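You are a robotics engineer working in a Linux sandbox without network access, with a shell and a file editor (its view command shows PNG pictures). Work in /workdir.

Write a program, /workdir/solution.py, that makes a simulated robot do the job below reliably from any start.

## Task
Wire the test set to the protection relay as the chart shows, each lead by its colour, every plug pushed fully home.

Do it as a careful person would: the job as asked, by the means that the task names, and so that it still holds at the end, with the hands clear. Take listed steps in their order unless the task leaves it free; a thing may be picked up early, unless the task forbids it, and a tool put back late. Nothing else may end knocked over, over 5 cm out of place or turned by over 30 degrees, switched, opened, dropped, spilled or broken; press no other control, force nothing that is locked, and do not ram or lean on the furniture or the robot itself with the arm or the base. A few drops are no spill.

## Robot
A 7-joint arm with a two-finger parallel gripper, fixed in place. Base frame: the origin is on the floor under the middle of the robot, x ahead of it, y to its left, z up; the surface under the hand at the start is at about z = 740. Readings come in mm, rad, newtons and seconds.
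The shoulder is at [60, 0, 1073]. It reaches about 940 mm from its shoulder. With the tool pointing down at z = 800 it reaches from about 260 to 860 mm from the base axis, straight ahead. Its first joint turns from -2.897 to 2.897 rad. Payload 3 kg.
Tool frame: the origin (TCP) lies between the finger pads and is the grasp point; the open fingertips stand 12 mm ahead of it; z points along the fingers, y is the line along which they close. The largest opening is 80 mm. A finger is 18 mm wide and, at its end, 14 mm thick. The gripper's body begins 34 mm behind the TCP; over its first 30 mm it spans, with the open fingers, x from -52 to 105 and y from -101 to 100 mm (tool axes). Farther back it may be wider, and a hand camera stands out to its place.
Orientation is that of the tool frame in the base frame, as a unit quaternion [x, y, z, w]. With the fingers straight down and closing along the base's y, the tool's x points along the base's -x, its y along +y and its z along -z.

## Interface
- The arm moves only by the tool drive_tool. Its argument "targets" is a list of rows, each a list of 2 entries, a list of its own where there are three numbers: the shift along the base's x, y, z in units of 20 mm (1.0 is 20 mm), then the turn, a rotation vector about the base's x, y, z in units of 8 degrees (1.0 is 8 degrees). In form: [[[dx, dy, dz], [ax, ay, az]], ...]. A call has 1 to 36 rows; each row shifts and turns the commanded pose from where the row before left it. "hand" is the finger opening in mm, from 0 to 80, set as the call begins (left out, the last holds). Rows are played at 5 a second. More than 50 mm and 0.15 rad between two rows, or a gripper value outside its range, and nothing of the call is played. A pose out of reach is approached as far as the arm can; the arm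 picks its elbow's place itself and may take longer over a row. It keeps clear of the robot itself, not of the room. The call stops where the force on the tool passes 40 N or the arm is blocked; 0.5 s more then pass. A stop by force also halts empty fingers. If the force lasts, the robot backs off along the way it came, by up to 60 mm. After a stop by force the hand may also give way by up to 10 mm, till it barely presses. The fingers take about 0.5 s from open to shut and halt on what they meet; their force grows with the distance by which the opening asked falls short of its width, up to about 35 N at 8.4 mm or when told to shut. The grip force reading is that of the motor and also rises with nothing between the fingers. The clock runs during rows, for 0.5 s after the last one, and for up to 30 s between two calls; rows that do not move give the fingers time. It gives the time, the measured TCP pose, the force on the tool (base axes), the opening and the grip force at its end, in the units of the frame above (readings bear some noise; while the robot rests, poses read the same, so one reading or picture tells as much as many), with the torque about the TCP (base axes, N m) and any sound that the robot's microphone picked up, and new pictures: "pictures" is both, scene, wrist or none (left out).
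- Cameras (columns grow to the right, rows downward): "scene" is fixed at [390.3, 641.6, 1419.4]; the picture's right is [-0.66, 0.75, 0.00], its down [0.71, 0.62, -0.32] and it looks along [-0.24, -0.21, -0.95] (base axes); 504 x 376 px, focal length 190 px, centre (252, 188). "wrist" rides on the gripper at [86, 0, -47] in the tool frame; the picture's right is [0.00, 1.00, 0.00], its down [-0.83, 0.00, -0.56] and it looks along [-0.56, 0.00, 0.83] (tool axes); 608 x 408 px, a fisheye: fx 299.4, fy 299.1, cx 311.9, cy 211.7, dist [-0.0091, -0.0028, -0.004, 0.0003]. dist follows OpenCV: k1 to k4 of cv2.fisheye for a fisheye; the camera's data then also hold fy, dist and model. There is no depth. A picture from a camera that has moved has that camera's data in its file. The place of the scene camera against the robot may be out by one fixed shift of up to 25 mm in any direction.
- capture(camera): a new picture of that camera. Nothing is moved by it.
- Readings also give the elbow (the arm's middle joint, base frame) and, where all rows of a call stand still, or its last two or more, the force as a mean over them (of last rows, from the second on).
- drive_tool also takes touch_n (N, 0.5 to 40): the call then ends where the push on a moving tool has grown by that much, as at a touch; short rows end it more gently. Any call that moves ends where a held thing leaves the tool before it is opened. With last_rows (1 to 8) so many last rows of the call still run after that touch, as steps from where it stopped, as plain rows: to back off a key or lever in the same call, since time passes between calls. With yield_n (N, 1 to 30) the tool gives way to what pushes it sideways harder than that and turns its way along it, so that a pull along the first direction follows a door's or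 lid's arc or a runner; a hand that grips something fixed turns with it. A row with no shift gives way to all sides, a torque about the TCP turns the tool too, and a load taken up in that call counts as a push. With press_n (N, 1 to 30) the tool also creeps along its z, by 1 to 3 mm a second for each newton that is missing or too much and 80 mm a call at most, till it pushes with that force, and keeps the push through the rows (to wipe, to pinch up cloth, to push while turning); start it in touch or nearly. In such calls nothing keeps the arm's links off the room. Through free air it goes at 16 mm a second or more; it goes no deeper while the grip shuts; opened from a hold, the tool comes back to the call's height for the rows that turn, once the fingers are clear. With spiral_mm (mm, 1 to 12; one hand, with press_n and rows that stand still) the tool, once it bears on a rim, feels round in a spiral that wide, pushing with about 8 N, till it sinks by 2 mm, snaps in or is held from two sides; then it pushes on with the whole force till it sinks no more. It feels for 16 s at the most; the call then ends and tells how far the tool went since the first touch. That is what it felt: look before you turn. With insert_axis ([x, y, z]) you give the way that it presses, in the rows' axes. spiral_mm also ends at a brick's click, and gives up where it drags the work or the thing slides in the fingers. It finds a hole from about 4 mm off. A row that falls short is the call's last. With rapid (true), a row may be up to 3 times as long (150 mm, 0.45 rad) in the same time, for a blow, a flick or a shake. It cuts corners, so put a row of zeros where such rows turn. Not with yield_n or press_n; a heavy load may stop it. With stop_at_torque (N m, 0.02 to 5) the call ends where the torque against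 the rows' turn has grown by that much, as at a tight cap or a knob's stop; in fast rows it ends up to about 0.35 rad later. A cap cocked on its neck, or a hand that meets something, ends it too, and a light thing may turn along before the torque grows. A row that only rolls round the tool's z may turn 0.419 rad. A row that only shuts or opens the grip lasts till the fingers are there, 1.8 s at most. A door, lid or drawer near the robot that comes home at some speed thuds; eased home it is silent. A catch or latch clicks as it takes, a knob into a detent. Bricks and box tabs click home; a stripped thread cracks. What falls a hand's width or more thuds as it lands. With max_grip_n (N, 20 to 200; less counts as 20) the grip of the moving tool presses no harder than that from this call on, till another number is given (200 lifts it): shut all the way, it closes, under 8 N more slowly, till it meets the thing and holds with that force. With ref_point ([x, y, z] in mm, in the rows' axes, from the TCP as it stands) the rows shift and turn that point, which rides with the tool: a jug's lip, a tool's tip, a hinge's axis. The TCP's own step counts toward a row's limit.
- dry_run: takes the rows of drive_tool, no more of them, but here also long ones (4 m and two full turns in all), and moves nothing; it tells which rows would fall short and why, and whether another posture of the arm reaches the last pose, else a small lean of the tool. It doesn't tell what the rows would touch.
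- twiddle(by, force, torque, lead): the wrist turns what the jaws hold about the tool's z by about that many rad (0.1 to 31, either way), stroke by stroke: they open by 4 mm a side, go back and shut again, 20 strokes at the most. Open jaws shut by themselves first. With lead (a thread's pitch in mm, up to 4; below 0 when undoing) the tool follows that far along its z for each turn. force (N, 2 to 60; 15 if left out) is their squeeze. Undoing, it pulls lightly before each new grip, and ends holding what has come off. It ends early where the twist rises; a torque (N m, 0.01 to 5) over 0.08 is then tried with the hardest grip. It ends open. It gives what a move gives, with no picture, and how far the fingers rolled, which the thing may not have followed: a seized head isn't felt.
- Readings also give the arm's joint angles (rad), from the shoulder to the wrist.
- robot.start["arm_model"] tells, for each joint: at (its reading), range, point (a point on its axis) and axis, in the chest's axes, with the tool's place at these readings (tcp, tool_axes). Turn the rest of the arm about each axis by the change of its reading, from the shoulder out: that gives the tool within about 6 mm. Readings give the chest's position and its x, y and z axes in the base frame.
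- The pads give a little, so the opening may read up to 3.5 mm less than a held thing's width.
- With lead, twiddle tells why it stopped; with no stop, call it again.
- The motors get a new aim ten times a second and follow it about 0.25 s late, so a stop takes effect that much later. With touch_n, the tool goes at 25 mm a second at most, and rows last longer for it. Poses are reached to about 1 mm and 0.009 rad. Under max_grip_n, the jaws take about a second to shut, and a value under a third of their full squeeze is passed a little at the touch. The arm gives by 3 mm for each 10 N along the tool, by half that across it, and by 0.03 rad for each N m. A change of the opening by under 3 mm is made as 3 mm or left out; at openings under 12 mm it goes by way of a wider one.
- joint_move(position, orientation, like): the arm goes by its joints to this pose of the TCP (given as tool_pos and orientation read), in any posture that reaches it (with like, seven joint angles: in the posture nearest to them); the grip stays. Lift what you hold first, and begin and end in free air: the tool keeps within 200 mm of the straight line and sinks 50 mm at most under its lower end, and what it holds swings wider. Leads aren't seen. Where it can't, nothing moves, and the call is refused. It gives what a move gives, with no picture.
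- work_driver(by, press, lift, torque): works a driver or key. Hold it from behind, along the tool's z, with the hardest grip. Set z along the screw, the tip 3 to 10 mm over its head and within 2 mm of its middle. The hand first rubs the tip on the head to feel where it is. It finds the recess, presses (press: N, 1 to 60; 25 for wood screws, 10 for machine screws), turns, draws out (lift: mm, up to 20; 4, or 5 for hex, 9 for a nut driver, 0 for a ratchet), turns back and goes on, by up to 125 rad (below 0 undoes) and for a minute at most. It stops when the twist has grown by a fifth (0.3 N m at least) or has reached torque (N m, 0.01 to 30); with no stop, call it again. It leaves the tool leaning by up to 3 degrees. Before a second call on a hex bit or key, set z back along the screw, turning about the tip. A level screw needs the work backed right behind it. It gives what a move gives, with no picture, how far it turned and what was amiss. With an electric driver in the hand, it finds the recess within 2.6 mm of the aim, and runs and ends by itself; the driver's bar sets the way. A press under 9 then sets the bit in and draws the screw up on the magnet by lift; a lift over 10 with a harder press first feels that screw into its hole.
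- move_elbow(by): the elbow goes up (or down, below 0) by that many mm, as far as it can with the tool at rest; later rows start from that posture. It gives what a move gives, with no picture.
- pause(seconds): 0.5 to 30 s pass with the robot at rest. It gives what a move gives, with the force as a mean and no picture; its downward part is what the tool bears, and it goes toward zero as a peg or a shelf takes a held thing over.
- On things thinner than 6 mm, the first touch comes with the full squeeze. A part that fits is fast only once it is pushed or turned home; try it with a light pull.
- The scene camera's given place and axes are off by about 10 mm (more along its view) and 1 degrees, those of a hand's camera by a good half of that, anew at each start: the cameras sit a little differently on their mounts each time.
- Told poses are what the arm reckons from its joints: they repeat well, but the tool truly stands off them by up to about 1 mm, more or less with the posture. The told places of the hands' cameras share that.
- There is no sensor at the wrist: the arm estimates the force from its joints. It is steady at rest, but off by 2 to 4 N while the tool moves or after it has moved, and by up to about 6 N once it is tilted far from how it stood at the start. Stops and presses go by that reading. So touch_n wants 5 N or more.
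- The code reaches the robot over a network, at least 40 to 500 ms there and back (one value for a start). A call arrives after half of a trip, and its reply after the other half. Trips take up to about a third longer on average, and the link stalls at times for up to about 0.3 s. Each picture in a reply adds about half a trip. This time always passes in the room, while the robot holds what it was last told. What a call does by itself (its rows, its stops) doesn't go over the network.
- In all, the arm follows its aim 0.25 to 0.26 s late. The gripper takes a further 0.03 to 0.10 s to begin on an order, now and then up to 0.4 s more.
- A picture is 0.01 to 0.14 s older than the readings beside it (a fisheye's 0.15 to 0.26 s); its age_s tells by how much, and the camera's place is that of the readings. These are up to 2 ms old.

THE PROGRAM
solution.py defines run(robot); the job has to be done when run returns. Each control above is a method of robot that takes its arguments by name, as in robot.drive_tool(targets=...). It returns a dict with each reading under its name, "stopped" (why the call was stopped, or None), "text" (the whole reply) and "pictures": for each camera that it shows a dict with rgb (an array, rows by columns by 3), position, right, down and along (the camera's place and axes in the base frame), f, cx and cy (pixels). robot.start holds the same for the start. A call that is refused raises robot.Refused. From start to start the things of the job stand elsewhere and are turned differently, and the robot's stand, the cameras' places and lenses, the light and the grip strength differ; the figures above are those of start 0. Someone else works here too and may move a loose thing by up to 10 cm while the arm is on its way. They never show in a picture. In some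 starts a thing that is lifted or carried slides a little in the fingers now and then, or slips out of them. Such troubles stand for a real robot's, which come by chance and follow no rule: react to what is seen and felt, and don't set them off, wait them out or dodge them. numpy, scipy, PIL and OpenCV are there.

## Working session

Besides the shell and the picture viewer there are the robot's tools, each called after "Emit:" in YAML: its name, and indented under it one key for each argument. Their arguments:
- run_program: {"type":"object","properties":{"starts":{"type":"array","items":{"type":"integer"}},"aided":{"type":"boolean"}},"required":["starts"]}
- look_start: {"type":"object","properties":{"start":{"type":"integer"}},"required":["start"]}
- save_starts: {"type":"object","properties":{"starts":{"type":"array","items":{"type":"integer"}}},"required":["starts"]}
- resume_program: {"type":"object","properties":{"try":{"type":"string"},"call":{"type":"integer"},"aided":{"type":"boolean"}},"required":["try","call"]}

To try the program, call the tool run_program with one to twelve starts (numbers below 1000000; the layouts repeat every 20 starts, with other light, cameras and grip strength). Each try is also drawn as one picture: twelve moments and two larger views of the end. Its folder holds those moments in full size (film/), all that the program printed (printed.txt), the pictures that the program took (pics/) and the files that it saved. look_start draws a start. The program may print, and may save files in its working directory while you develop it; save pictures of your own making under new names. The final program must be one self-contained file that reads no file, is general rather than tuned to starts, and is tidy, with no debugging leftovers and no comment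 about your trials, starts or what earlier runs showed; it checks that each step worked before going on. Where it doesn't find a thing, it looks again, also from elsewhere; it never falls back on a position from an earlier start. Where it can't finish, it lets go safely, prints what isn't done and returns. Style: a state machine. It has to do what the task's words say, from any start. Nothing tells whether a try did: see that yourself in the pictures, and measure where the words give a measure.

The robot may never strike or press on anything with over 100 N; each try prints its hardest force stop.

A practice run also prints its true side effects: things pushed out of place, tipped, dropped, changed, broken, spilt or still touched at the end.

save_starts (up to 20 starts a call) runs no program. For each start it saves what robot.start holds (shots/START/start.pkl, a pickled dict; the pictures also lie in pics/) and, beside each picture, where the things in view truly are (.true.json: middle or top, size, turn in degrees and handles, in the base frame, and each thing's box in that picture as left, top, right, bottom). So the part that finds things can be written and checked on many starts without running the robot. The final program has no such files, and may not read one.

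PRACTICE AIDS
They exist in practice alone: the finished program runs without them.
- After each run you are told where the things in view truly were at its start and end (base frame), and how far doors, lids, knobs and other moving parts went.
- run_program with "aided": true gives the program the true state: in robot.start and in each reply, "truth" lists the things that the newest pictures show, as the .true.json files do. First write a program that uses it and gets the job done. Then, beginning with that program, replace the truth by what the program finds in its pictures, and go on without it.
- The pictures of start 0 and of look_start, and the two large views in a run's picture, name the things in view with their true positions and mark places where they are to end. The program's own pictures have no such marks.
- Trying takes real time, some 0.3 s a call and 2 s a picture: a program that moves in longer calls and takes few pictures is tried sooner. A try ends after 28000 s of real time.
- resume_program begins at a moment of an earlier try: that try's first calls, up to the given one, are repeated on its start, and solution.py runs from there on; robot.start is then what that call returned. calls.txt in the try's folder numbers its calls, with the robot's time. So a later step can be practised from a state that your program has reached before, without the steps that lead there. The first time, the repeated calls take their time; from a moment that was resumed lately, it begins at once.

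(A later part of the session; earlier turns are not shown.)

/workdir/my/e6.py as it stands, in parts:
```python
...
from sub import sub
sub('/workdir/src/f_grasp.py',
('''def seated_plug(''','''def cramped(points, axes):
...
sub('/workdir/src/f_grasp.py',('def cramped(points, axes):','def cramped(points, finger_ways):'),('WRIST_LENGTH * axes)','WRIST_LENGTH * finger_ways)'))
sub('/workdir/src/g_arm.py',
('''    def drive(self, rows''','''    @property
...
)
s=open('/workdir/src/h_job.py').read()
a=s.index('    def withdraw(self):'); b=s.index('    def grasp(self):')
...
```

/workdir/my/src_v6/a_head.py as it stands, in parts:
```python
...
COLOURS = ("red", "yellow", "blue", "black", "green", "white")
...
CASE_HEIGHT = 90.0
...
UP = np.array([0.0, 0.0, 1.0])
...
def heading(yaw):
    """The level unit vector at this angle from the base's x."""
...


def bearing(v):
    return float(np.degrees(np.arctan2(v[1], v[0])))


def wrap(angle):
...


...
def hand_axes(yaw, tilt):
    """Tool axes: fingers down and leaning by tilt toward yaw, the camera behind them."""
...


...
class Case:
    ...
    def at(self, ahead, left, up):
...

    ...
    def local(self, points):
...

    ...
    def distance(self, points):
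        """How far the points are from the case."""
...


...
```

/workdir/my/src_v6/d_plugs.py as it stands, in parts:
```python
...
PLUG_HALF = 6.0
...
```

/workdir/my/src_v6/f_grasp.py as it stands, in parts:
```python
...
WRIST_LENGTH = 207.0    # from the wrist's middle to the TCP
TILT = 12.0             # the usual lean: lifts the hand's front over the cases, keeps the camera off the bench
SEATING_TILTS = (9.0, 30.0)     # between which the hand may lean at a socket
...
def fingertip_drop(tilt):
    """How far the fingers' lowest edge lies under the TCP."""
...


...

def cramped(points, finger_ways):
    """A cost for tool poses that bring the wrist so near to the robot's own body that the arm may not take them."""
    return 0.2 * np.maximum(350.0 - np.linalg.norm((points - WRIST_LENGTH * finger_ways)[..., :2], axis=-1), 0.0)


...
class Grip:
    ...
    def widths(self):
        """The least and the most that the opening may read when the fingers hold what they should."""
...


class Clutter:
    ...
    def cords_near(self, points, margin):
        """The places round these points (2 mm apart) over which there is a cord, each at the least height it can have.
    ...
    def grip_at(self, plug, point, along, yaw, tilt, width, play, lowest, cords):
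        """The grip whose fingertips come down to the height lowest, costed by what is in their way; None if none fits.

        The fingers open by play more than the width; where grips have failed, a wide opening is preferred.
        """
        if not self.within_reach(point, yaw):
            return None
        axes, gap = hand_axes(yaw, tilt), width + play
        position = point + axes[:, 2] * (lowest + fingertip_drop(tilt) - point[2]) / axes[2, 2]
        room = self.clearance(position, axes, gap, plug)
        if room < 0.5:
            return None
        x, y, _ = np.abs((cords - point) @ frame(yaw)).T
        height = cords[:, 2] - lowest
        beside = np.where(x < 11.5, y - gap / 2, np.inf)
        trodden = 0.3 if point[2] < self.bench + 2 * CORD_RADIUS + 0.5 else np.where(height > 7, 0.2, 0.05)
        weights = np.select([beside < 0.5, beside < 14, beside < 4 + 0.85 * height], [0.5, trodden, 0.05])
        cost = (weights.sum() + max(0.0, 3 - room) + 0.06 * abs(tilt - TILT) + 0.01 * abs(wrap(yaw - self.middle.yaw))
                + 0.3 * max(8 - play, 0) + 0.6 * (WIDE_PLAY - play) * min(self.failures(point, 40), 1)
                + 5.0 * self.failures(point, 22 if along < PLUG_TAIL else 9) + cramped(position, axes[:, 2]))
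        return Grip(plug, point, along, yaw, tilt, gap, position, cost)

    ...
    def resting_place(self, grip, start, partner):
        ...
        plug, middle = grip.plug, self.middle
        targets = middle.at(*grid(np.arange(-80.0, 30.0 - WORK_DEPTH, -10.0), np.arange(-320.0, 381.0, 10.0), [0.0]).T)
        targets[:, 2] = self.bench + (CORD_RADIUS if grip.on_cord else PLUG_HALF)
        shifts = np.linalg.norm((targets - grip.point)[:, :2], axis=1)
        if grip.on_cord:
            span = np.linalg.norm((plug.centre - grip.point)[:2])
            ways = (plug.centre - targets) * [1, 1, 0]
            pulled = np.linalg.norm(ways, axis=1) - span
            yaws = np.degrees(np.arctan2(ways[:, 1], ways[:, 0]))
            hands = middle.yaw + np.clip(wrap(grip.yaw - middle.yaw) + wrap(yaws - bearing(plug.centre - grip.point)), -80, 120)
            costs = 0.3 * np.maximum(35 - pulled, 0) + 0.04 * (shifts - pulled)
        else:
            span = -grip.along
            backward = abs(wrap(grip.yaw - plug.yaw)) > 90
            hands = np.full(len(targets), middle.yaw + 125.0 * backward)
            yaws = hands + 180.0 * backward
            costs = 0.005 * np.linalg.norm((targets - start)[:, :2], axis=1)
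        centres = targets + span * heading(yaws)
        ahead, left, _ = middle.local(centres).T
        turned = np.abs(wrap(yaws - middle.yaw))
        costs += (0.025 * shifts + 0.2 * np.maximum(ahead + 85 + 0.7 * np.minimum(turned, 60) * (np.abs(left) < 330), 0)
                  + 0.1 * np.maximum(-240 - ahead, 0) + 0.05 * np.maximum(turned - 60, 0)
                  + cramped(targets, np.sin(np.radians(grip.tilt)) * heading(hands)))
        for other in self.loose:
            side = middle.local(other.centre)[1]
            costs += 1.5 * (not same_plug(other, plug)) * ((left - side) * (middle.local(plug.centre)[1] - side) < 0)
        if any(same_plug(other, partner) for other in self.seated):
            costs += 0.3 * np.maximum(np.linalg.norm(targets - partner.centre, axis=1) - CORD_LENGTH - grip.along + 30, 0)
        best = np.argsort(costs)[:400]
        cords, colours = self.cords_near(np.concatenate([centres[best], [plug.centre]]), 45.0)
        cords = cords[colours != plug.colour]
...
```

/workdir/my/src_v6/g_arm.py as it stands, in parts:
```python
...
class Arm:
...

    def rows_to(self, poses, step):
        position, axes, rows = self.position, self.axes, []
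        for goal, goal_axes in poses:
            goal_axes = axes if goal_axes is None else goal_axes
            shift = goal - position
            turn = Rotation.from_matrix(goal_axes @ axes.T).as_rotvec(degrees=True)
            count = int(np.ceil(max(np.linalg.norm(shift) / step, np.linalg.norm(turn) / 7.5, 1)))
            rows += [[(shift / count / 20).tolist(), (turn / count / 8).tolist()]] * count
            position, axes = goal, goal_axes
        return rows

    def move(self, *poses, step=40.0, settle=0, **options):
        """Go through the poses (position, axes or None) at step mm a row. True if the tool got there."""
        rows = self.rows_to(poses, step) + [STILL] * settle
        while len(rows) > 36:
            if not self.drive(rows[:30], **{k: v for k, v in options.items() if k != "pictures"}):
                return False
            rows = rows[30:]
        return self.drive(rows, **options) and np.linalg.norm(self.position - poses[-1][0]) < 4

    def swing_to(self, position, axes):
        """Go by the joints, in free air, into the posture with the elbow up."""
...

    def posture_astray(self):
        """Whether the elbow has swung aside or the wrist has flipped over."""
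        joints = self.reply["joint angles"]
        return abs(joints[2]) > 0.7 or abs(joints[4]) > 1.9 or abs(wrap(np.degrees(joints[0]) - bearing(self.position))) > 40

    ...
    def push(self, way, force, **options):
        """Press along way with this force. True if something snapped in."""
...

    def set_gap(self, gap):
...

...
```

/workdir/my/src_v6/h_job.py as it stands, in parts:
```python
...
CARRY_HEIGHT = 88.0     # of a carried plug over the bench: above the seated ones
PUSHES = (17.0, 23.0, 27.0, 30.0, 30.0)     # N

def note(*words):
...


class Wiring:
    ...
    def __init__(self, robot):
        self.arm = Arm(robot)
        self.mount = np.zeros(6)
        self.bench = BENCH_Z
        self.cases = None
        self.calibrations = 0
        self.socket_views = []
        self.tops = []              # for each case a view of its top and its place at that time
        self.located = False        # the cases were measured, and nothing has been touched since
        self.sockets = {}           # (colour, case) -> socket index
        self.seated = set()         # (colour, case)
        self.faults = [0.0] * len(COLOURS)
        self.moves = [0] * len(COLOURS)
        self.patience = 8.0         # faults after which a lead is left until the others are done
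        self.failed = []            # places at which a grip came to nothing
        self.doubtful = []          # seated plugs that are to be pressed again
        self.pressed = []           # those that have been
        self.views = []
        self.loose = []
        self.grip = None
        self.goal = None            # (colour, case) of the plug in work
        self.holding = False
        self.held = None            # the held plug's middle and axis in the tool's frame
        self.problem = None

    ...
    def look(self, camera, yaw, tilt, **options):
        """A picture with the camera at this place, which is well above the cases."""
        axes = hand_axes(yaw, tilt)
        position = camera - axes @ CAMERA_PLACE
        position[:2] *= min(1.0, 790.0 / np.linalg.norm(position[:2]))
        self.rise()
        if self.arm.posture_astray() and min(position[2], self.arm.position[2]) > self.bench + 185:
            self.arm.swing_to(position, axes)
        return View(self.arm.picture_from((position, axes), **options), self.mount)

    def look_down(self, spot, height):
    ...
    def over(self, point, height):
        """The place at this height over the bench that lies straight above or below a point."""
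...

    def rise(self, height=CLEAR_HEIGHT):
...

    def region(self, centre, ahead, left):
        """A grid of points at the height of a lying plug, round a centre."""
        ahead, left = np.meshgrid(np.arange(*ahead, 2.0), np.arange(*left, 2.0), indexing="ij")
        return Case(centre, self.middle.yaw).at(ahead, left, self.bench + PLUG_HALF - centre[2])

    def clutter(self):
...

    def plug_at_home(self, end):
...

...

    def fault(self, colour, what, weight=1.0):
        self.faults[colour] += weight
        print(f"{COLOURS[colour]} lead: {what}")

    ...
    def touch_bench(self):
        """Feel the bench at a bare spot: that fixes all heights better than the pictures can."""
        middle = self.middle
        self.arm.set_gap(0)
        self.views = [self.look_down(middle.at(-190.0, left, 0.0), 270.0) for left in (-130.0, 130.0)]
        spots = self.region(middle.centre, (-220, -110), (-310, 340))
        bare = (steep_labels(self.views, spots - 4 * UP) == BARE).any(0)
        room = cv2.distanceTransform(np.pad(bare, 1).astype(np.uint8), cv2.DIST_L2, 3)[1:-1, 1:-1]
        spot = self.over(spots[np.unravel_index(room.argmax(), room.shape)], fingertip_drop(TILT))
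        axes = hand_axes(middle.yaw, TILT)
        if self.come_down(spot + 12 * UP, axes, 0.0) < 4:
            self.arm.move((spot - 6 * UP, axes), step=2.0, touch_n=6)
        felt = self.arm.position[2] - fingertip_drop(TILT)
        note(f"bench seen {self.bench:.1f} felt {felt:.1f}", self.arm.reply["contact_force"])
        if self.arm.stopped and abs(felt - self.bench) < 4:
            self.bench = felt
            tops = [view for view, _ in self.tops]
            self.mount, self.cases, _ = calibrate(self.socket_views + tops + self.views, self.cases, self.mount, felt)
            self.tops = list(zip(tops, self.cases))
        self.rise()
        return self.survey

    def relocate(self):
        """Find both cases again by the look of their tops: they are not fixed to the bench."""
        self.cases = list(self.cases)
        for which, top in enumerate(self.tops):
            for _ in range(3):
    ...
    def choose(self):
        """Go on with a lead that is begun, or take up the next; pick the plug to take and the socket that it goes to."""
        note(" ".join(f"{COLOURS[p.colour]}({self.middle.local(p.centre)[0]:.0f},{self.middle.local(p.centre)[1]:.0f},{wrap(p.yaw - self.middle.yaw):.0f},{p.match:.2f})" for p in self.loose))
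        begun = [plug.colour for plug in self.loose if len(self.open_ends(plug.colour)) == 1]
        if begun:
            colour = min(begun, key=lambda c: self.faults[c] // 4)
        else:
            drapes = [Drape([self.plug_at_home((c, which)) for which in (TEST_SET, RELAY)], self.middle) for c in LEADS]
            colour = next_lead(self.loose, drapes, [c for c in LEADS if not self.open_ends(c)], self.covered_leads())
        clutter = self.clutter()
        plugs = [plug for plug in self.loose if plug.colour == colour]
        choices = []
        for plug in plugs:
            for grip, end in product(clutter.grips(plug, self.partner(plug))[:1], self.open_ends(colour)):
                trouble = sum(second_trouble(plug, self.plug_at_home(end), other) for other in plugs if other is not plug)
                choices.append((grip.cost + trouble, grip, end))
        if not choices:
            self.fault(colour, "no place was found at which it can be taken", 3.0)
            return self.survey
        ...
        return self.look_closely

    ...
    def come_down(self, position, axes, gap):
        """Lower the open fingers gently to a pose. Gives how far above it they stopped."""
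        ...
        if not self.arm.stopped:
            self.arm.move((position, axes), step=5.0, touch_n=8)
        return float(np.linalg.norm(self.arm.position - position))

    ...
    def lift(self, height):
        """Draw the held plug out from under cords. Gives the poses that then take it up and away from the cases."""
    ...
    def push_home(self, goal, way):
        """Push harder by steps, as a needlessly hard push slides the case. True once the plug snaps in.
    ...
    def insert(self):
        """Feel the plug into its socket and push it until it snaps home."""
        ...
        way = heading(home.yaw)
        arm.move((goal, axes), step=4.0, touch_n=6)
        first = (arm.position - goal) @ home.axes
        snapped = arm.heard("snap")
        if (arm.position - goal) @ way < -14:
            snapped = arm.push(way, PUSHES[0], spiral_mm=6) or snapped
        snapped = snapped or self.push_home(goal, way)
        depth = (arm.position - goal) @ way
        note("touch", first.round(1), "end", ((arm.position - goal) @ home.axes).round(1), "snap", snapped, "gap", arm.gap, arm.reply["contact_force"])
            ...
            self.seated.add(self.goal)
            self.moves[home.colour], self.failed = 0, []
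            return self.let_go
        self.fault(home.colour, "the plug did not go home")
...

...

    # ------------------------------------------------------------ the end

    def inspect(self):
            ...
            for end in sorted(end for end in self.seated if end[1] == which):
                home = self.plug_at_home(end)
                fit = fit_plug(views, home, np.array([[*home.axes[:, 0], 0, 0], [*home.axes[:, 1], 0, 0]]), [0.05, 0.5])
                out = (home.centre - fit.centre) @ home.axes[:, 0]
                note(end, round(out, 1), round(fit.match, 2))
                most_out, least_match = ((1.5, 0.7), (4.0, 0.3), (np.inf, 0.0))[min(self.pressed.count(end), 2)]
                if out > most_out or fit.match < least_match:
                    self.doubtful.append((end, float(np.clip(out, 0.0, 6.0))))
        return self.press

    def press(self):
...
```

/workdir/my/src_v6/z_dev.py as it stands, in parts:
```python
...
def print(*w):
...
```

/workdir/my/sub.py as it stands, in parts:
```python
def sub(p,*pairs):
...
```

View /workdir/my/t_a.png

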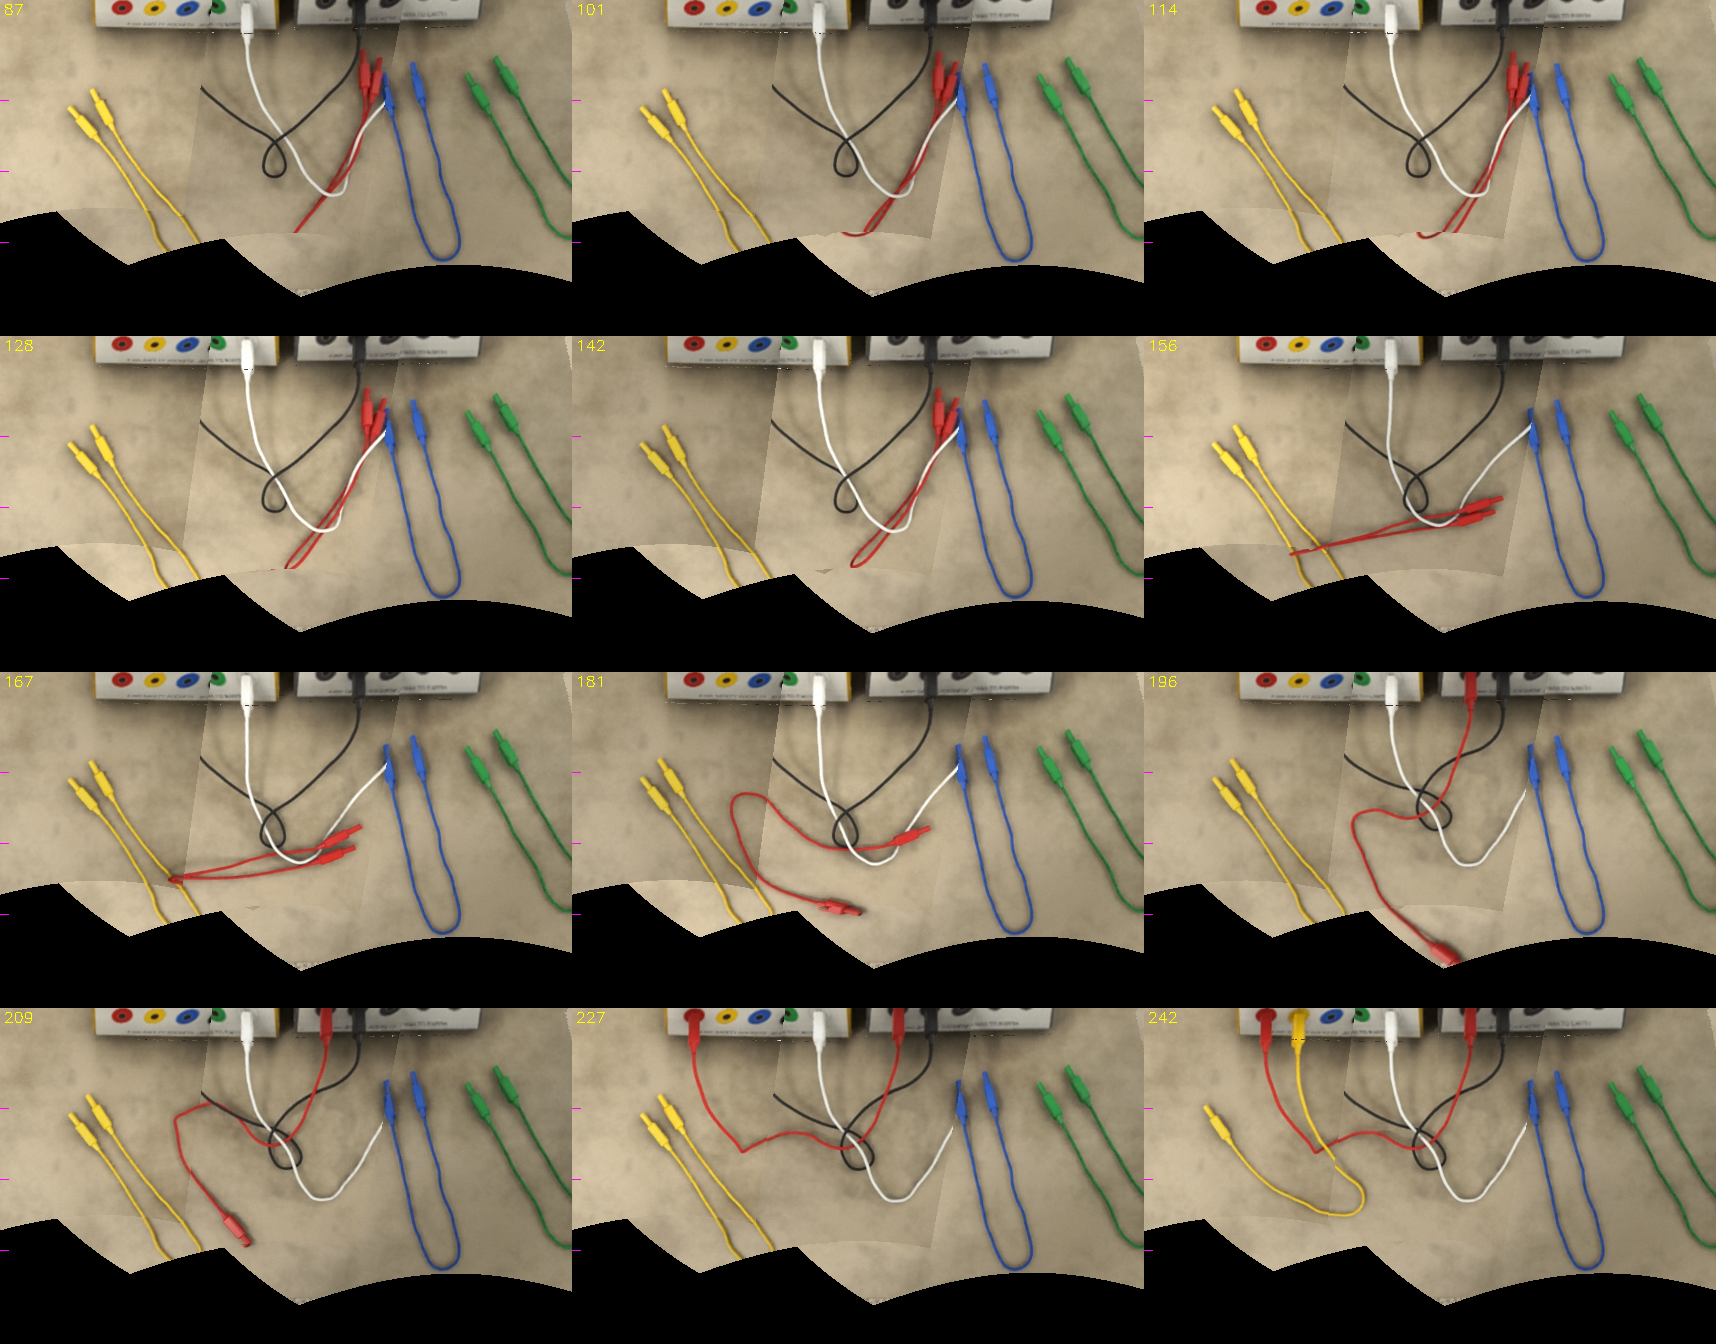

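View /workdir/my/t.png

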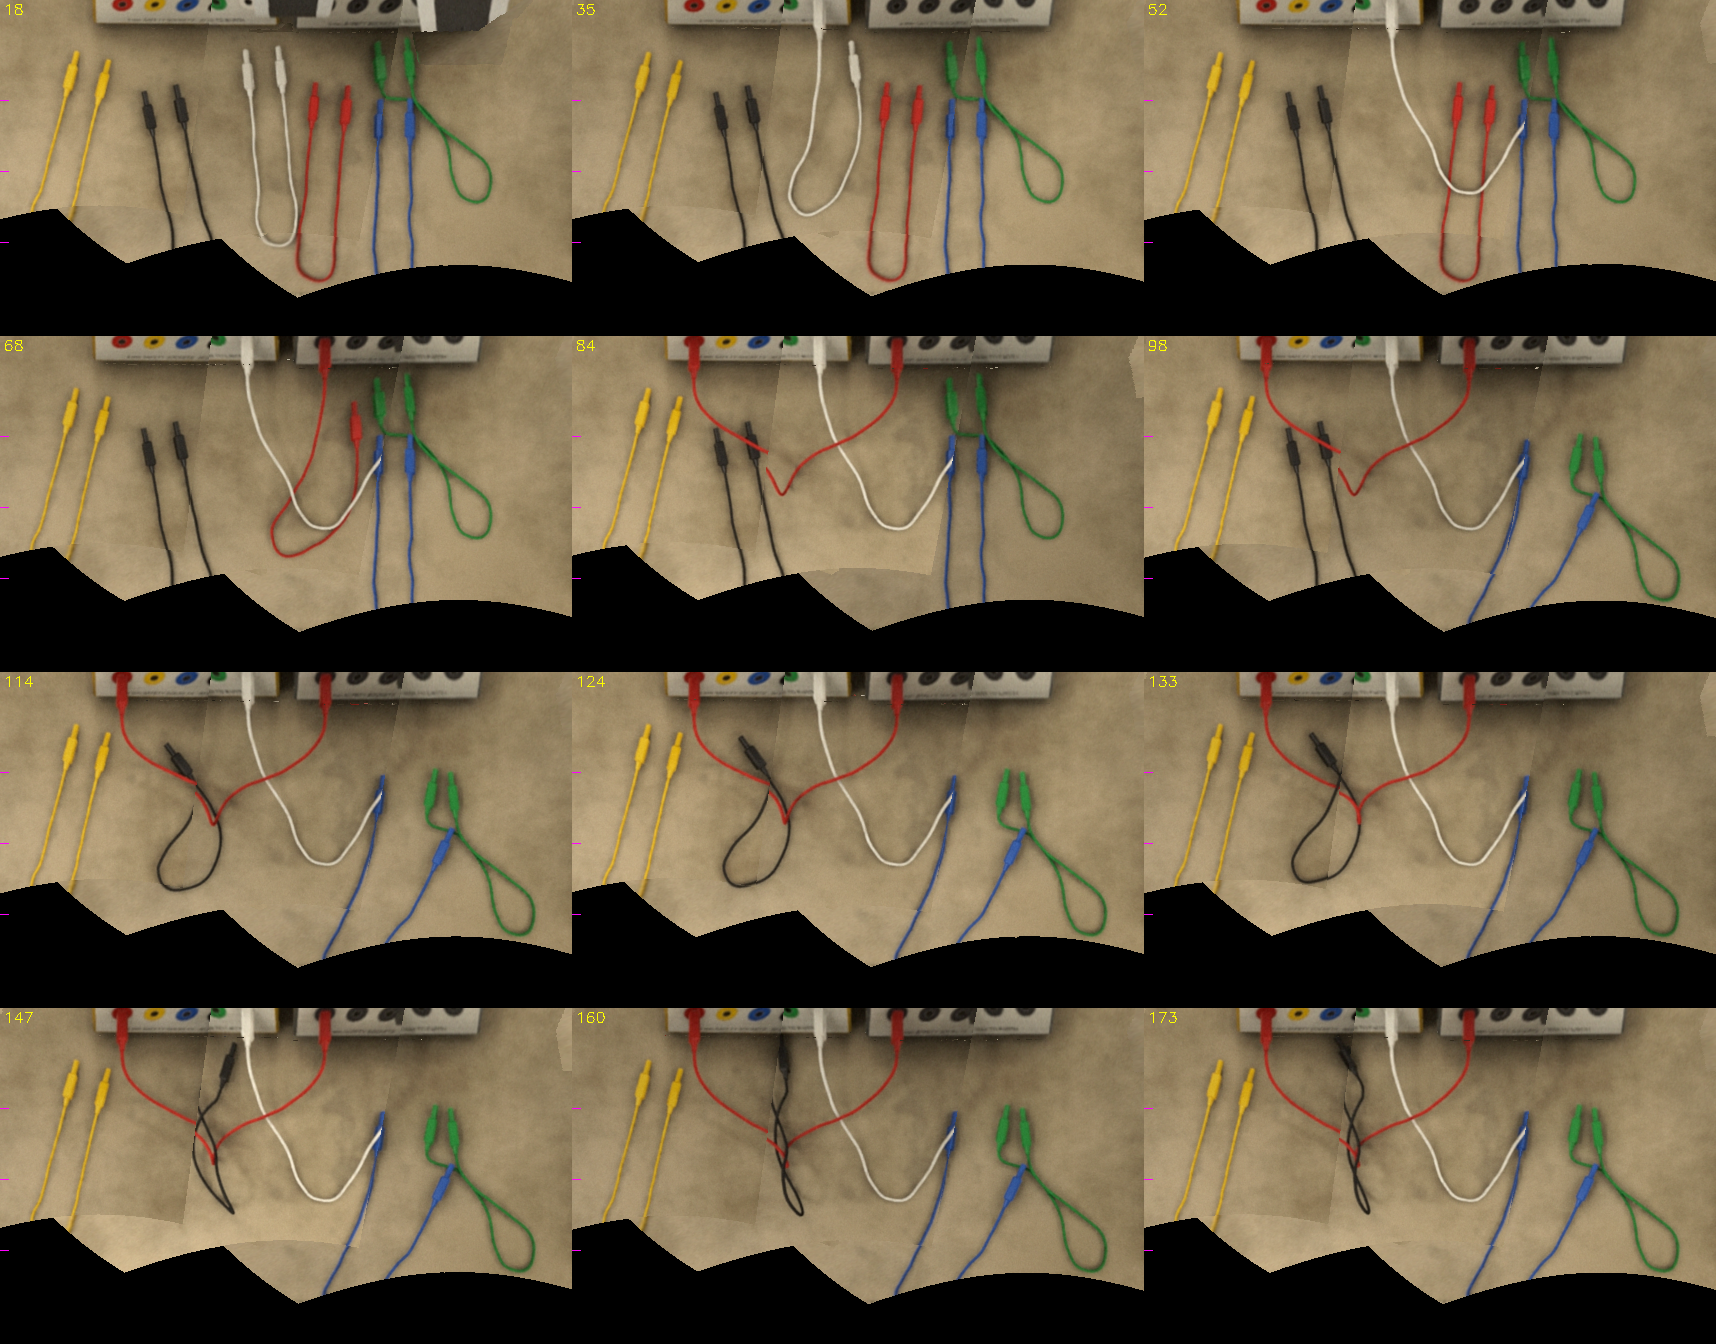

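```bash
cd /workdir/my && cat > t31.py <<'E'
import re,glob,sys,numpy as np
COL=("red","yellow","blue","black","green","white")
SOCK={(c,0):235-38*c for c in range(6)}; SOCK.update({(c,1):-45-38*t for c,t in enumerate([0,2,4,1,5,3])})
rows=[]
for f in sorted(glob.glob('/workdir/runs/01[57]_*/notes.txt')):
    run=f.split('/')[-2]; steps=[]; loose=None
    for l in open(f):
        h,b=l.rstrip().split('] ',1)
        if re.match(r'\w+\*?\(-?\d',b): loose=[(n,int(a),int(x),int(y)) for n,a,x,y,m in re.findall(r'(\w+)\*?\((-?\d+),(-?\d+),(-?\d+),([\d.]+)\)',b)]
        m=re.match(r'(\w+) \((\d), (\d)\) \[ *(\S+) +(\S+) +\S+ *\] yaw (\S+) .* along (\S+) .* cost (\S+)',b)
        if m: steps.append(dict(c=int(m[2]),w=int(m[3]),p=(float(m[4]),float(m[5]),float(m[6])),along=float(m[7]),cost=float(m[8]),loose=loose,ok=False,call=h))
        if 'snap True' in b: steps[-1]['ok']=True
        if 'snap False' in b: steps[-1]['nh']=True
    for c in range(6):
        s=[x for x in steps if x['c']==c]; i=[k for k,x in enumerate(s) if x['ok']]
        if not i: continue
        first=s[i[0]]; others=[p for p in first['loose'] if p[0]==COL[c] and np.hypot(p[1]-first['p'][0],p[2]-first['p'][1])>8]
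        rest=s[i[0]+1:(i[1]+1 if len(i)>1 else None)]
        extra=len(rest)-1-sum(x.get('nh',0) for x in rest)
        seated=[SOCK[x['c'],x['w']] for x in steps[:steps.index(first)] if x['ok']]
        rows.append((extra,run,COL[c],i[0],tuple(round(v) for v in first['p']),SOCK[c,first['w']],others and others[0][1:],rest and tuple(round(v) for v in rest[0]['p']),rest and rest[0]['cost'],len(seated)//2))
print(len(rows),np.bincount([r[0] for r in rows]),np.bincount([r[3] for r in rows]))
for r in sorted(rows,reverse=True):
    if r[0]>0 or r[3]>0: print(*r)
import pickle; pickle.dump(rows,open('rows.pkl','wb'))
E
python3 t31.py
```

```text
144 [93 29  7  5  3  2  0  2  1  1  0  0  0  0  0  1] [121  13   7   0   2   0   0   1]
15 017_start47 black 0 (-89, 168, 57) 121 (-51, 126, 77) (-52, 127, 75) 10.5 2
9 015_start27 yellow 1 (-80, 315, -2) 197 (-75, 246, 2) (-51, 245, 42) 11.7 3
8 017_start59 black 0 (-121, 193, 12) 121 (-112, 150, 12) (-86, 150, 37) 3.7 2
7 015_start35 yellow 0 (-86, 266, 47) 197 (-55, 236, 35) (-48, 242, 49) 13.5 4
7 015_start29 white 0 (-35, 59, -5) 45 (-54, -6, -41) (-49, -10, -40) 16.4 1
5 015_start30 yellow 0 (-78, 263, 4) 197 (-76, 217, 3) (-45, 216, 34) 11.6 4
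5 015_start27 black 0 (-90, 166, 52) -83 (-52, 118, 76) (-51, 114, 74) 14.3 2
4 017_start58 white 1 (-59, 92, 15) 45 (-78, -6, -60) (-81, -19, -80) 11.3 1
4 017_start46 yellow 0 (-58, 279, -7) 197 (-64, 234, -7) (-56, 235, 16) 10.9 3
4 015_start30 blue 4 (-138, -103, -41) -197 (-91, -61, -15) (-90, -65, 9) 7.8 3
3 017_start52 blue 0 (-84, -186, 14) -197 (-95, -144, 11) (-80, -132, 12) 9.7 4
3 017_start42 yellow 0 (-62, 277, -35) 197 (-87, 240, -35) (-54, 234, 36) 10.7 4
3 015_start39 black 0 (-121, 194, 12) 121 (-112, 150, 12) (-87, 150, 38) 5.2 2
3 015_start35 black 2 (-166, 145, -14) 121 (-143, 173, -11) (-76, 187, 61) 11.9 3
3 015_start29 yellow 1 (-112, 314, 87) 197 (-22, 289, 59) (-39, 263, 58) 14.4 3
2 017_start55 blue 1 (-86, -172, -12) -197 (-77, -65, -21) (-78, -62, -27) 12.0 2
2 017_start53 white 2 (-72, 36, -16) 45 (-115, 49, 8) (-28, 47, -1) 11.2 1
2 015_start36 blue 0 (-75, -91, -8) -197 (-71, -51, -5) (-36, -41, -10) 12.0 2
2 015_start35 blue 1 (-118, -158, -29) -197 (-69, -61, -23) (-70, -59, -23) 12.3 2
2 015_start26 yellow 0 (-58, 279, -7) 197 (-63, 235, -7) (-66, 232, -161) 11.4 3
2 015_start25 white 0 (-98, 62, -5) 45 (-114, 22, -9) (-79, -8, -12) 9.0 0
2 015_start25 blue 0 (-142, -82, 63) -197 (-72, -86, 52) (-70, -109, 72) 11.1 5
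1 017_start59 green 1 (-134, -234, 7) -235 (-129, -203, -11) (-92, -152, 25) 10.2 5
1 017_start58 blue 0 (-83, -195, 8) -197 (-90, -150, 8) (-82, -144, 6) 9.3 4
1 017_start56 black 0 (-84, 158, -6) 121 (-89, 114, -6) (-54, 96, 7) 9.5 2
1 017_start55 yellow 2 (-145, 173, 67) 197 (-145, 136, 47) (-32, 147, 0) 10.5 4
1 017_start55 black 2 (-148, 89, 34) 121 (-74, 185, 1) (-71, 185, 1) 9.0 3
1 017_start52 red 7 (-190, -69, -69) -45 (-289, 27, -103) (-355, -27, -126) 11.8 2
1 017_start47 white 0 (-63, 41, 14) 45 (-63, 75, 6) (-43, 81, -1) 9.5 1
1 017_start46 red 0 (-102, -91, 1) -45 (-109, -145, -23) (-94, -148, -35) 10.7 2
1 017_start44 yellow 0 (-94, 272, 2) 197 (-95, 317, 1) (-90, 322, 24) 0.4 3
1 017_start44 white 0 (-37, 102, 43) -159 (-26, 52, 37) (-29, 14, 36) 10.2 1
1 017_start44 black 0 (-71, 164, 8) 121 (-78, 208, 8) (-78, 208, 8) 9.4 2
1 017_start42 white 0 (-102, 34, -5) 45 (-98, 79, -5) (-73, 93, -4) 9.7 0
1 017_start42 green 0 (-98, -272, -40) -235 (-75, -190, -66) (-44, -173, -45) 10.8 5
1 017_start42 blue 0 (-92, -177, 12) -197 (-84, -145, 8) (-79, -143, -15) 9.4 3
1 017_start41 white 2 (-78, 47, -22) 45 (-99, -5, -32) (-89, -14, -16) 9.5 1
1 017_start40 blue 0 (-93, -181, -1) -197 (-92, -136, -1) (-78, -125, 7) 8.9 3
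1 015_start36 black 0 (-84, 159, -6) 121 (-90, 115, -5) (-71, 106, 6) 4.2 3
1 015_start32 red 2 (-152, -109, -33) -45 (-119, -114, -32) (-116, -116, -26) 11.1 2
1 015_start29 green 1 (-100, -202, -69) -235 (-61, -168, -46) (-21, -212, -40) 20.0 5
1 015_start29 blue 0 (-116, -186, 25) -197 (-137, -148, 31) (-70, -120, -4) 9.5 4
1 015_start28 white 0 (-70, 82, -12) 45 (-79, 38, -12) (-61, 28, 6) 10.3 1
1 015_start28 green 0 (-120, -270, -55) -235 (-90, -155, -61) (-68, -139, -33) 10.1 5
1 015_start28 blue 0 (-68, -186, 10) -197 (-68, -145, 12) (-53, -140, -5) 9.9 3
1 015_start28 black 0 (-81, 161, -2) 121 (-79, 206, -2) (-78, 206, -3) 8.9 2
1 015_start27 blue 0 (-113, -172, -4) -197 (-109, -132, -4) (-78, -112, 8) 8.9 4
1 015_start26 red 0 (-87, -94, 3) -45 (-94, -144, -20) (-87, -149, -34) 10.9 2
1 015_start26 blue 0 (-124, -156, 4) -197 (-141, -121, 16) (-140, -121, 16) 9.0 4
1 015_start23 blue 0 (-76, -184, -3) -197 (-74, -140, -3) (-66, -136, -4) 9.5 3
1 015_start23 black 0 (-56, 169, -2) 121 (-55, 214, -2) (-54, 214, -3) 12.1 2
0 017_start56 red 1 (-103, -39, 7) -45 (-126, -5, 3) (-90, 12, 7) 7.7 3
0 017_start53 yellow 1 (-99, 247, 58) 197 (-129, 266, 70) (-127, 273, 94) 1.5 4
0 017_start41 blue 2 (-170, -146, 23) -197 (-191, -100, 9) (-191, -92, 15) 0.3 4
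0 017_start40 green 1 (-147, -226, -2) -235 (-126, -282, -5) (-88, -311, -15) 0.3 5
0 015_start39 green 4 (-236, -230, -23) -235 (-236, -272, -12) (-68, -370, -79) 0.9 5
0 015_start39 blue 1 (-224, -213, -4) -197 (-133, -129, -2) (-111, -101, 27) 1.8 4
0 015_start34 yellow 1 (-143, 204, 23) 197 (-108, 248, 0) (-108, 249, -2) 0.1 3
0 015_start23 white 1 (-115, 47, 20) 45 (-97, 105, 7) (-90, 109, 4) 0.2 1
```

```bash
cd /workdir && cat > my/e7.py <<'E'
import sys; sys.path.insert(0,'/workdir/my')
from sub import sub
sub('/workdir/src/g_arm.py',
('''    def rows_to(self, poses, step):
        position, axes, rows = self.position, self.axes, []
        for goal, goal_axes in poses:
''','''    def rows_to(self, poses, steps):
        position, axes, rows = self.position, self.axes, []
        for (goal, goal_axes), step in zip(poses, np.broadcast_to(steps, len(poses))):
'''),
('''        """Go through the poses (position, axes or None) at step mm a row. True if the tool got there."""
''','''        """Go through the poses (position, axes or None). True if the tool got there.

        step: the length of a row, one for all poses or one for each.
        """
'''),
('''    def posture_astray(self):
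''','''    def raise_elbow(self):
        try:
            self.reply = self.robot.move_elbow(by=300)
        except self.robot.Refused:
            pass

    def posture_astray(self):
'''))

sub('/workdir/src/f_grasp.py',
('''def cramped(points, finger_ways):
    """A cost for tool poses that bring the wrist so near to the robot's own body that the arm may not take them."""
    return 0.2 * np.maximum(350.0 - np.linalg.norm((points - WRIST_LENGTH * finger_ways)[..., :2], axis=-1), 0.0)
''','''def strain(points, yaws, tilt):
    """A cost for tool poses that the arm may not take: the wrist near the robot's own body, or rolled to its stop."""
    wrists = points - WRIST_LENGTH * np.sin(np.radians(tilt)) * heading(yaws)
    cramped = np.maximum(350.0 - np.linalg.norm(wrists[..., :2], axis=-1), 0.0)
    rolled = np.maximum(np.abs(wrap(yaws - bearing(points) - np.mean(EASY_ROLLS))) - np.ptp(EASY_ROLLS) / 2, 0.0)
    return 0.2 * cramped + 0.004 * cramped ** 2 + 0.15 * rolled
'''),
('''TILT = 12.0 ''','''EASY_ROLLS = (-75.0, 160.0)     # of the hand's yaw against the arm's bearing
TILT = 12.0 '''),
('cramped(position, axes[:, 2]))','strain(position, yaw, tilt))'),
('''            hands = middle.yaw + np.clip(wrap(grip.yaw - middle.yaw) + wrap(yaws - bearing(plug.centre - grip.point)), -80, 120)
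''','''            turns = wrap(grip.yaw - middle.yaw) + wrap(yaws - bearing(plug.centre - grip.point))
            straight = wrap(bearing(targets) - middle.yaw)
            hands = middle.yaw + np.clip(turns, np.maximum(straight + EASY_ROLLS[0], -80), 120)
'''),
('+ cramped(targets, np.sin(np.radians(grip.tilt)) * heading(hands)))','+ strain(targets, hands, grip.tilt))'))
sub('/workdir/src/a_head.py',
('    return float(np.degrees(np.arctan2(v[1], v[0])))','    return np.degrees(np.arctan2(v[..., 1], v[..., 0]))'))
sub('/workdir/src/f_grasp.py',
('            yaws = np.degrees(np.arctan2(ways[:, 1], ways[:, 0]))\n','            yaws = bearing(ways)\n'))

sub('/workdir/src/h_job.py',
('''PUSHES = (''','''SWING_HEIGHT = 200.0    # of the TCP over the bench, from which on the arm may go by its joints
HANG_HEIGHT = 540.0     # of a held plug over the bench, at which its lead hangs free
PUSHES = ('''),
('''        self.moves = [0] * len(COLOURS)
''','''        self.moves = [0] * len(COLOURS)
        self.restarts = [0] * len(COLOURS)
'''),
('''        self.rise()
        if self.arm.posture_astray() and min(position[2], self.arm.position[2]) > self.bench + 185:
            self.arm.swing_to(position, axes)
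        return View''','''        self.rise()
        if self.arm.posture_astray() and self.gain_height():
            note("swing", np.round(self.arm.reply["joint angles"], 2), self.arm.position.round())
            self.arm.swing_to(self.over(position, max(position[2] - self.bench, SWING_HEIGHT)), axes)
        return View'''),
('''    def region(self, centre, ahead, left):
''','''    def gain_height(self):
        """Get the hand into free air from an awkward posture: straight up, leaning outward, or away from the robot's body."""
        arm = self.arm
        for lean, out in 2 * ((0.0, 0.0), (25.0, 0.0), (0.0, 70.0)):
            if arm.position[2] > self.bench + SWING_HEIGHT - 10:
                break
            outward = heading(bearing(arm.position))
            if not out:
                leaning = Rotation.from_rotvec(lean * np.cross(outward, UP), degrees=True).as_matrix() @ arm.axes
                arm.move((self.over(arm.position, SWING_HEIGHT), leaning), step=15.0, touch_n=15)
            elif np.linalg.norm(arm.position[:2]) < 450:
                arm.move((arm.position + out * outward, None), step=15.0, touch_n=15)
                arm.raise_elbow()
        return arm.position[2] > self.bench + CASE_HEIGHT + 60

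    def region(self, centre, ahead, left):
'''),
# choose
('''            colour = min(begun, key=lambda c: self.faults[c] // 4)
''','''            colour = min(begun, key=lambda c: self.faults[c] // 4)
            if self.faults[colour] >= 5 and self.restarts[colour] < 3:
                self.goal = next(end for end in self.seated if end[0] == colour)
                return self.unplug
'''),
('''            return self.survey
        _, self.grip, self.goal = min(choices, key=lambda choice: choice[0])
''','''            return self.survey
        # A plug that has to be moved anyway is moved while both ends are free and no plug of its own is over it.
        if len(plugs) == 2 and self.moves[colour] < 3 and plugs[0].distance(plugs[1].centre) > 20:
            choices = [choice for choice in choices if not choice[1].direct and choice[1].cost < 20] or choices
        _, self.grip, self.goal = min(choices, key=lambda choice: choice[0])
'''),
('''            self.arm.move((position, axes), step=5.0, touch_n=8)
''','''            self.arm.move(*[(position + left * UP, axes) for left in (14.0, 2.5, 0.0)], step=(5.0, 2.5, 1.0), touch_n=8)
'''),
('''        arm.move((goal, axes), step=4.0, touch_n=6)
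        first''','''        arm.move(*[(goal - left * way, axes) for left in (21.0, 13.0, 0.0)], step=(3.0, 1.4, 3.5), touch_n=6)
        first'''),
('''            snapped = arm.push(way, PUSHES[0], spiral_mm=6) or snapped
''','''            snapped = arm.push(way, PUSHES[0], spiral_mm=6) or snapped
            note("spiral", ((arm.position - goal) @ home.axes).round(1), (arm.force @ home.axes).round(1), arm.reply["stopped"])
'''),
('''            self.moves[home.colour], self.failed = 0, []
''','''            self.start_afresh(home.colour)
'''),
('''    def fault(self, colour, what, weight=1.0):
''','''    def start_afresh(self, colour):
        self.faults[colour], self.moves[colour], self.failed = 0.0, 0, []

    def fault(self, colour, what, weight=1.0):
'''),
('''    # ------------------------------------------------------------ the end
''','''    def take_seated(self, end, out=0.0):
        """Shut the fingers on a seated plug that stands so far out. Gives the grip; None if the hand does not get there."""
        home = self.plug_at_home(end)
        along = -12.0 - out / 2
        position = home.at(along) + (fingertip_drop(TILT) - PLUG_HALF + 0.8) * UP
        grip = Grip(home, home.at(along), along, home.yaw, TILT, 21.0, position, 0.0)
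        if self.come_down(position, grip.axes, grip.gap) > 6:
            return None
        self.arm.set_gap(0)
        return grip

    def unplug(self):
        """A lead's second plug is not to be had: pull the first one out again, and take the whole lead up by it."""
        arm, colour = self.arm, self.goal[0]
        print(f"{COLOURS[colour]} lead: it is taken up and laid out anew")
        self.restarts[colour] += 1
        self.grip = self.take_seated(self.goal)
        if self.grip is None:
            return self.let_go
        home = self.grip.plug
        self.held = ((home.centre - arm.position) @ arm.axes * [1, 0, 1], home.axes[:, 0] @ arm.axes)
        pulled = arm.move((arm.position - 32 * home.axes[:, 0], None), step=2.0)
        note("pulled", pulled, arm.gap, arm.reply["text"][-300:])
        self.seated.remove(self.goal)
        self.start_afresh(colour)
        if not pulled or arm.gap < self.grip.widths[0]:
            return self.let_go
        self.holding = True
        return self.lay_out

    def lay_out(self):
        """Lift the lead until it hangs free, and let its other plug down sideways on an open part of the bench."""
        arm, middle, home = self.arm, self.middle, self.plug_at_home(self.goal)
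        socket = middle.local(home.centre)[1]
        sides = [side for side in (220.0, -220.0) if abs(socket + side) < 350]
        side = min(sides, key=lambda side: len(self.clutter().cords_near(middle.at([-220.0], socket + side, 0.0), 70.0)[0]))
        free = arm.move(*self.lift(CARRY_HEIGHT), (self.over(middle.at(-170.0, socket, 0.0), HANG_HEIGHT), None),
                        step=20.0, touch_n=14, pictures="both")
        note("hang", free, middle.local(arm.position).round(), arm.force)
        way_down = ((-170.0, 1.0, HANG_HEIGHT), (-170.0, 1.0, HANG_HEIGHT - 70), (-180.0, 0.5, 350.0), (-110.0, 0.1, 180.0))
        if free and arm.move(*[(self.over(middle.at(ahead, socket + share * side, 0.0), height), None)
                               for ahead, share, height in way_down], step=20.0, touch_n=14, pictures="both"):
            return self.carry
        self.fault(home.colour, "it could not be lifted free")
        return self.put_down

    # ------------------------------------------------------------ the end
'''),
('''        home = self.plug_at_home(end)
        position = home.at(-12.0 - out / 2) + (fingertip_drop(TILT) - PLUG_HALF + 0.8) * UP
        short = self.come_down(position, hand_axes(home.yaw, TILT), 21.0)
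        if short < 6:
            arm.set_gap(0)
            if arm.gap > 9:
                snapped = self.push_home(position + (out - 3) * heading(home.yaw), heading(home.yaw))
                note("pressed", end, snapped, ((arm.position - position) @ home.axes).round(1))
''','''        grip = self.take_seated(end, out)
        if grip is not None:
            if arm.gap > 9:
                snapped = self.push_home(grip.position + (out - 3) * heading(grip.yaw), heading(grip.yaw))
                note("pressed", end, snapped, ((arm.position - grip.position) @ grip.plug.axes).round(1))
'''))
E
python3 my/e7.py && grep -n "bearing(" src/[a-h]_*.py | cut -c1-170; head -30 runs/016_start32/printed.txt; ls runs/016_start32; cat my/t27.py
```

```text
src/a_head.py:45:def bearing(v):
src/c_cases.py:46:    return Case(centre, wrap(bearing(left) - 90.0))
src/d_plugs.py:235:    row_way = bearing(region[1, 0] - region[0, 0])
src/f_grasp.py:47:    rolled = np.maximum(np.abs(wrap(yaws - bearing(points) - np.mean(EASY_ROLLS))) - np.ptp(EASY_ROLLS) / 2, 0.0)
src/f_grasp.py:137:        return (-100 < turn < 150 and -110 < turn + wrap(self.middle.yaw - bearing(point)) < 170
src/f_grasp.py:204:            way = bearing(cord[max(i - 2, 0)] - cord[i + 2])
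src/f_grasp.py:243:            yaws = bearing(ways)
src/f_grasp.py:244:            turns = wrap(grip.yaw - middle.yaw) + wrap(yaws - bearing(plug.centre - grip.point))
src/f_grasp.py:245:            straight = wrap(bearing(targets) - middle.yaw)
src/g_arm.py:63:        turn = np.radians(bearing(position))
src/g_arm.py:64:        roll = np.radians(-wrap(bearing(axes[:, 1]) - 90 - bearing(position)))
src/g_arm.py:80:        return abs(joints[2]) > 0.7 or abs(joints[4]) > 1.9 or abs(wrap(np.degrees(joints[0]) - bearing(self.position))) > 40
src/h_job.py:97:            outward = heading(bearing(arm.position))
src/h_job.py:140:        start = bearing(self.arm.position)
src/h_job.py:267:                way = bearing(cord[-1] - cord[max(len(cord) - 6, 0)])
t: 433.7
tool_pos: [206.4, -369.1, 838.0]
orientation: [0.879, 0.456, -0.12, 0.074]
contact_force: [2.7, -9.0, -3.6]
ft_torque: [0.01, 0.03, 0.15]
finger_gap: 12.8
grasp_force: 0.0
joint angles: [-0.099, 0.162, -1.103, 2.787, -0.637, 0.136, 1.628]
elbow: [140.1, -82.0, 1378.9]
joints allow a turn about the tool's z of: [1.745, -5.411]
chest position: [0.1, -0.1, 1072.9]
chest axes: [[1.0, 0.0, 0.0001], [0.0, 1.0, 0.0002], [-0.0001, -0.0002, 1.0]]
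stops so far: 1, the hardest at 40 N
stopped in row 7: the force on the tool changed by as much as was asked; the commanded pose now lies on the row's line, as far along as the tool got
still [206.5, -369.1, 838.0] 13.0 [2.9, -8.7, -3.5] None
40 [210.6, -375.1, 837.8] 38.3 [9.5, -16.9, -5.8] None
80 [218.2, -383.7, 838.5] 77.7 [12.1, -19.2, -5.1] None
up [217.1, -382.6, 844.0] 79.6 [0.9, -6.6, -1.6] stopped in row 1: the force on the tool changed by as much as was asked; the commanded pose now lies on the row's line, as far along as the tool got
t: 441.3
tool_pos: [217.1, -382.6, 844.0]
orientation: [0.868, 0.472, -0.112, 0.103]
contact_force: [0.9, -6.6, -1.6]
ft_torque: [0.05, 0.02, 0.24]
finger_gap: 79.6
grasp_force: 0.1
joint angles: [-0.117, 0.187, -1.086, 2.772, -0.616, 0.063, 1.581]
elbow: [147.0, -83.8, 1376.2]
joints allow a turn about the tool's z of: [1.92, -5.411]
chest position: [0.1, -0.0, 1072.9]
chest axes: [[1.0, 0.0, 0.0001], [0.0, 1.0, 0.0001], [-0.0001, -0.0001, 1.0]]
calls.txt
film
film.png
pics
printed.txt
solution.py
from lib import *
import lib; lib.note=lambda *w: print('   ',*w)
for run in sys.argv[2:]:
  for ep in episodes(run)[:int(sys.argv[1])]:
    vs=[rview(run,c) for c in ep[:3]]; m=mid_of(vs[0].cases); d=vs[0].d
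    class R: start={}
    j=Wiring(R); j.cases=vs[0].cases; j.bench=vs[0].bench; j.views=vs; j.sockets=SOCK; j.seated=set(d['seated'])
    t=time.time()
    region=j.region(m.centre,(-355,150),(-430,430)); j.loose=[p for c in range(6) if j.open_ends(c) for p in find_plugs(vs,c,region,len(j.open_ends(c)))]
    t1=time.time()
    print(run,ep[0],'moved',j.cases_moved())
    if not j.loose: continue
    s=j.choose(); t2=time.time()
    g=j.grip
    if g is None: print('none'); continue
    print('  ->',s.__name__,COLOURS[g.plug.colour],m.local(g.plug.centre).round(),j.goal,round(g.cost,1),g.direct,g.along,round(wrap(g.yaw-g.plug.yaw)),g.tilt,g.pull_back)
    if not g.direct:
      tg,y=j.clutter().resting_place(g,g.position,j.partner(g.plug))
      print('  rest',m.local(tg).round(),round(y-m.yaw),f'{t1-t:.1f} {t2-t1:.1f} {time.time()-t2:.1f}')
```

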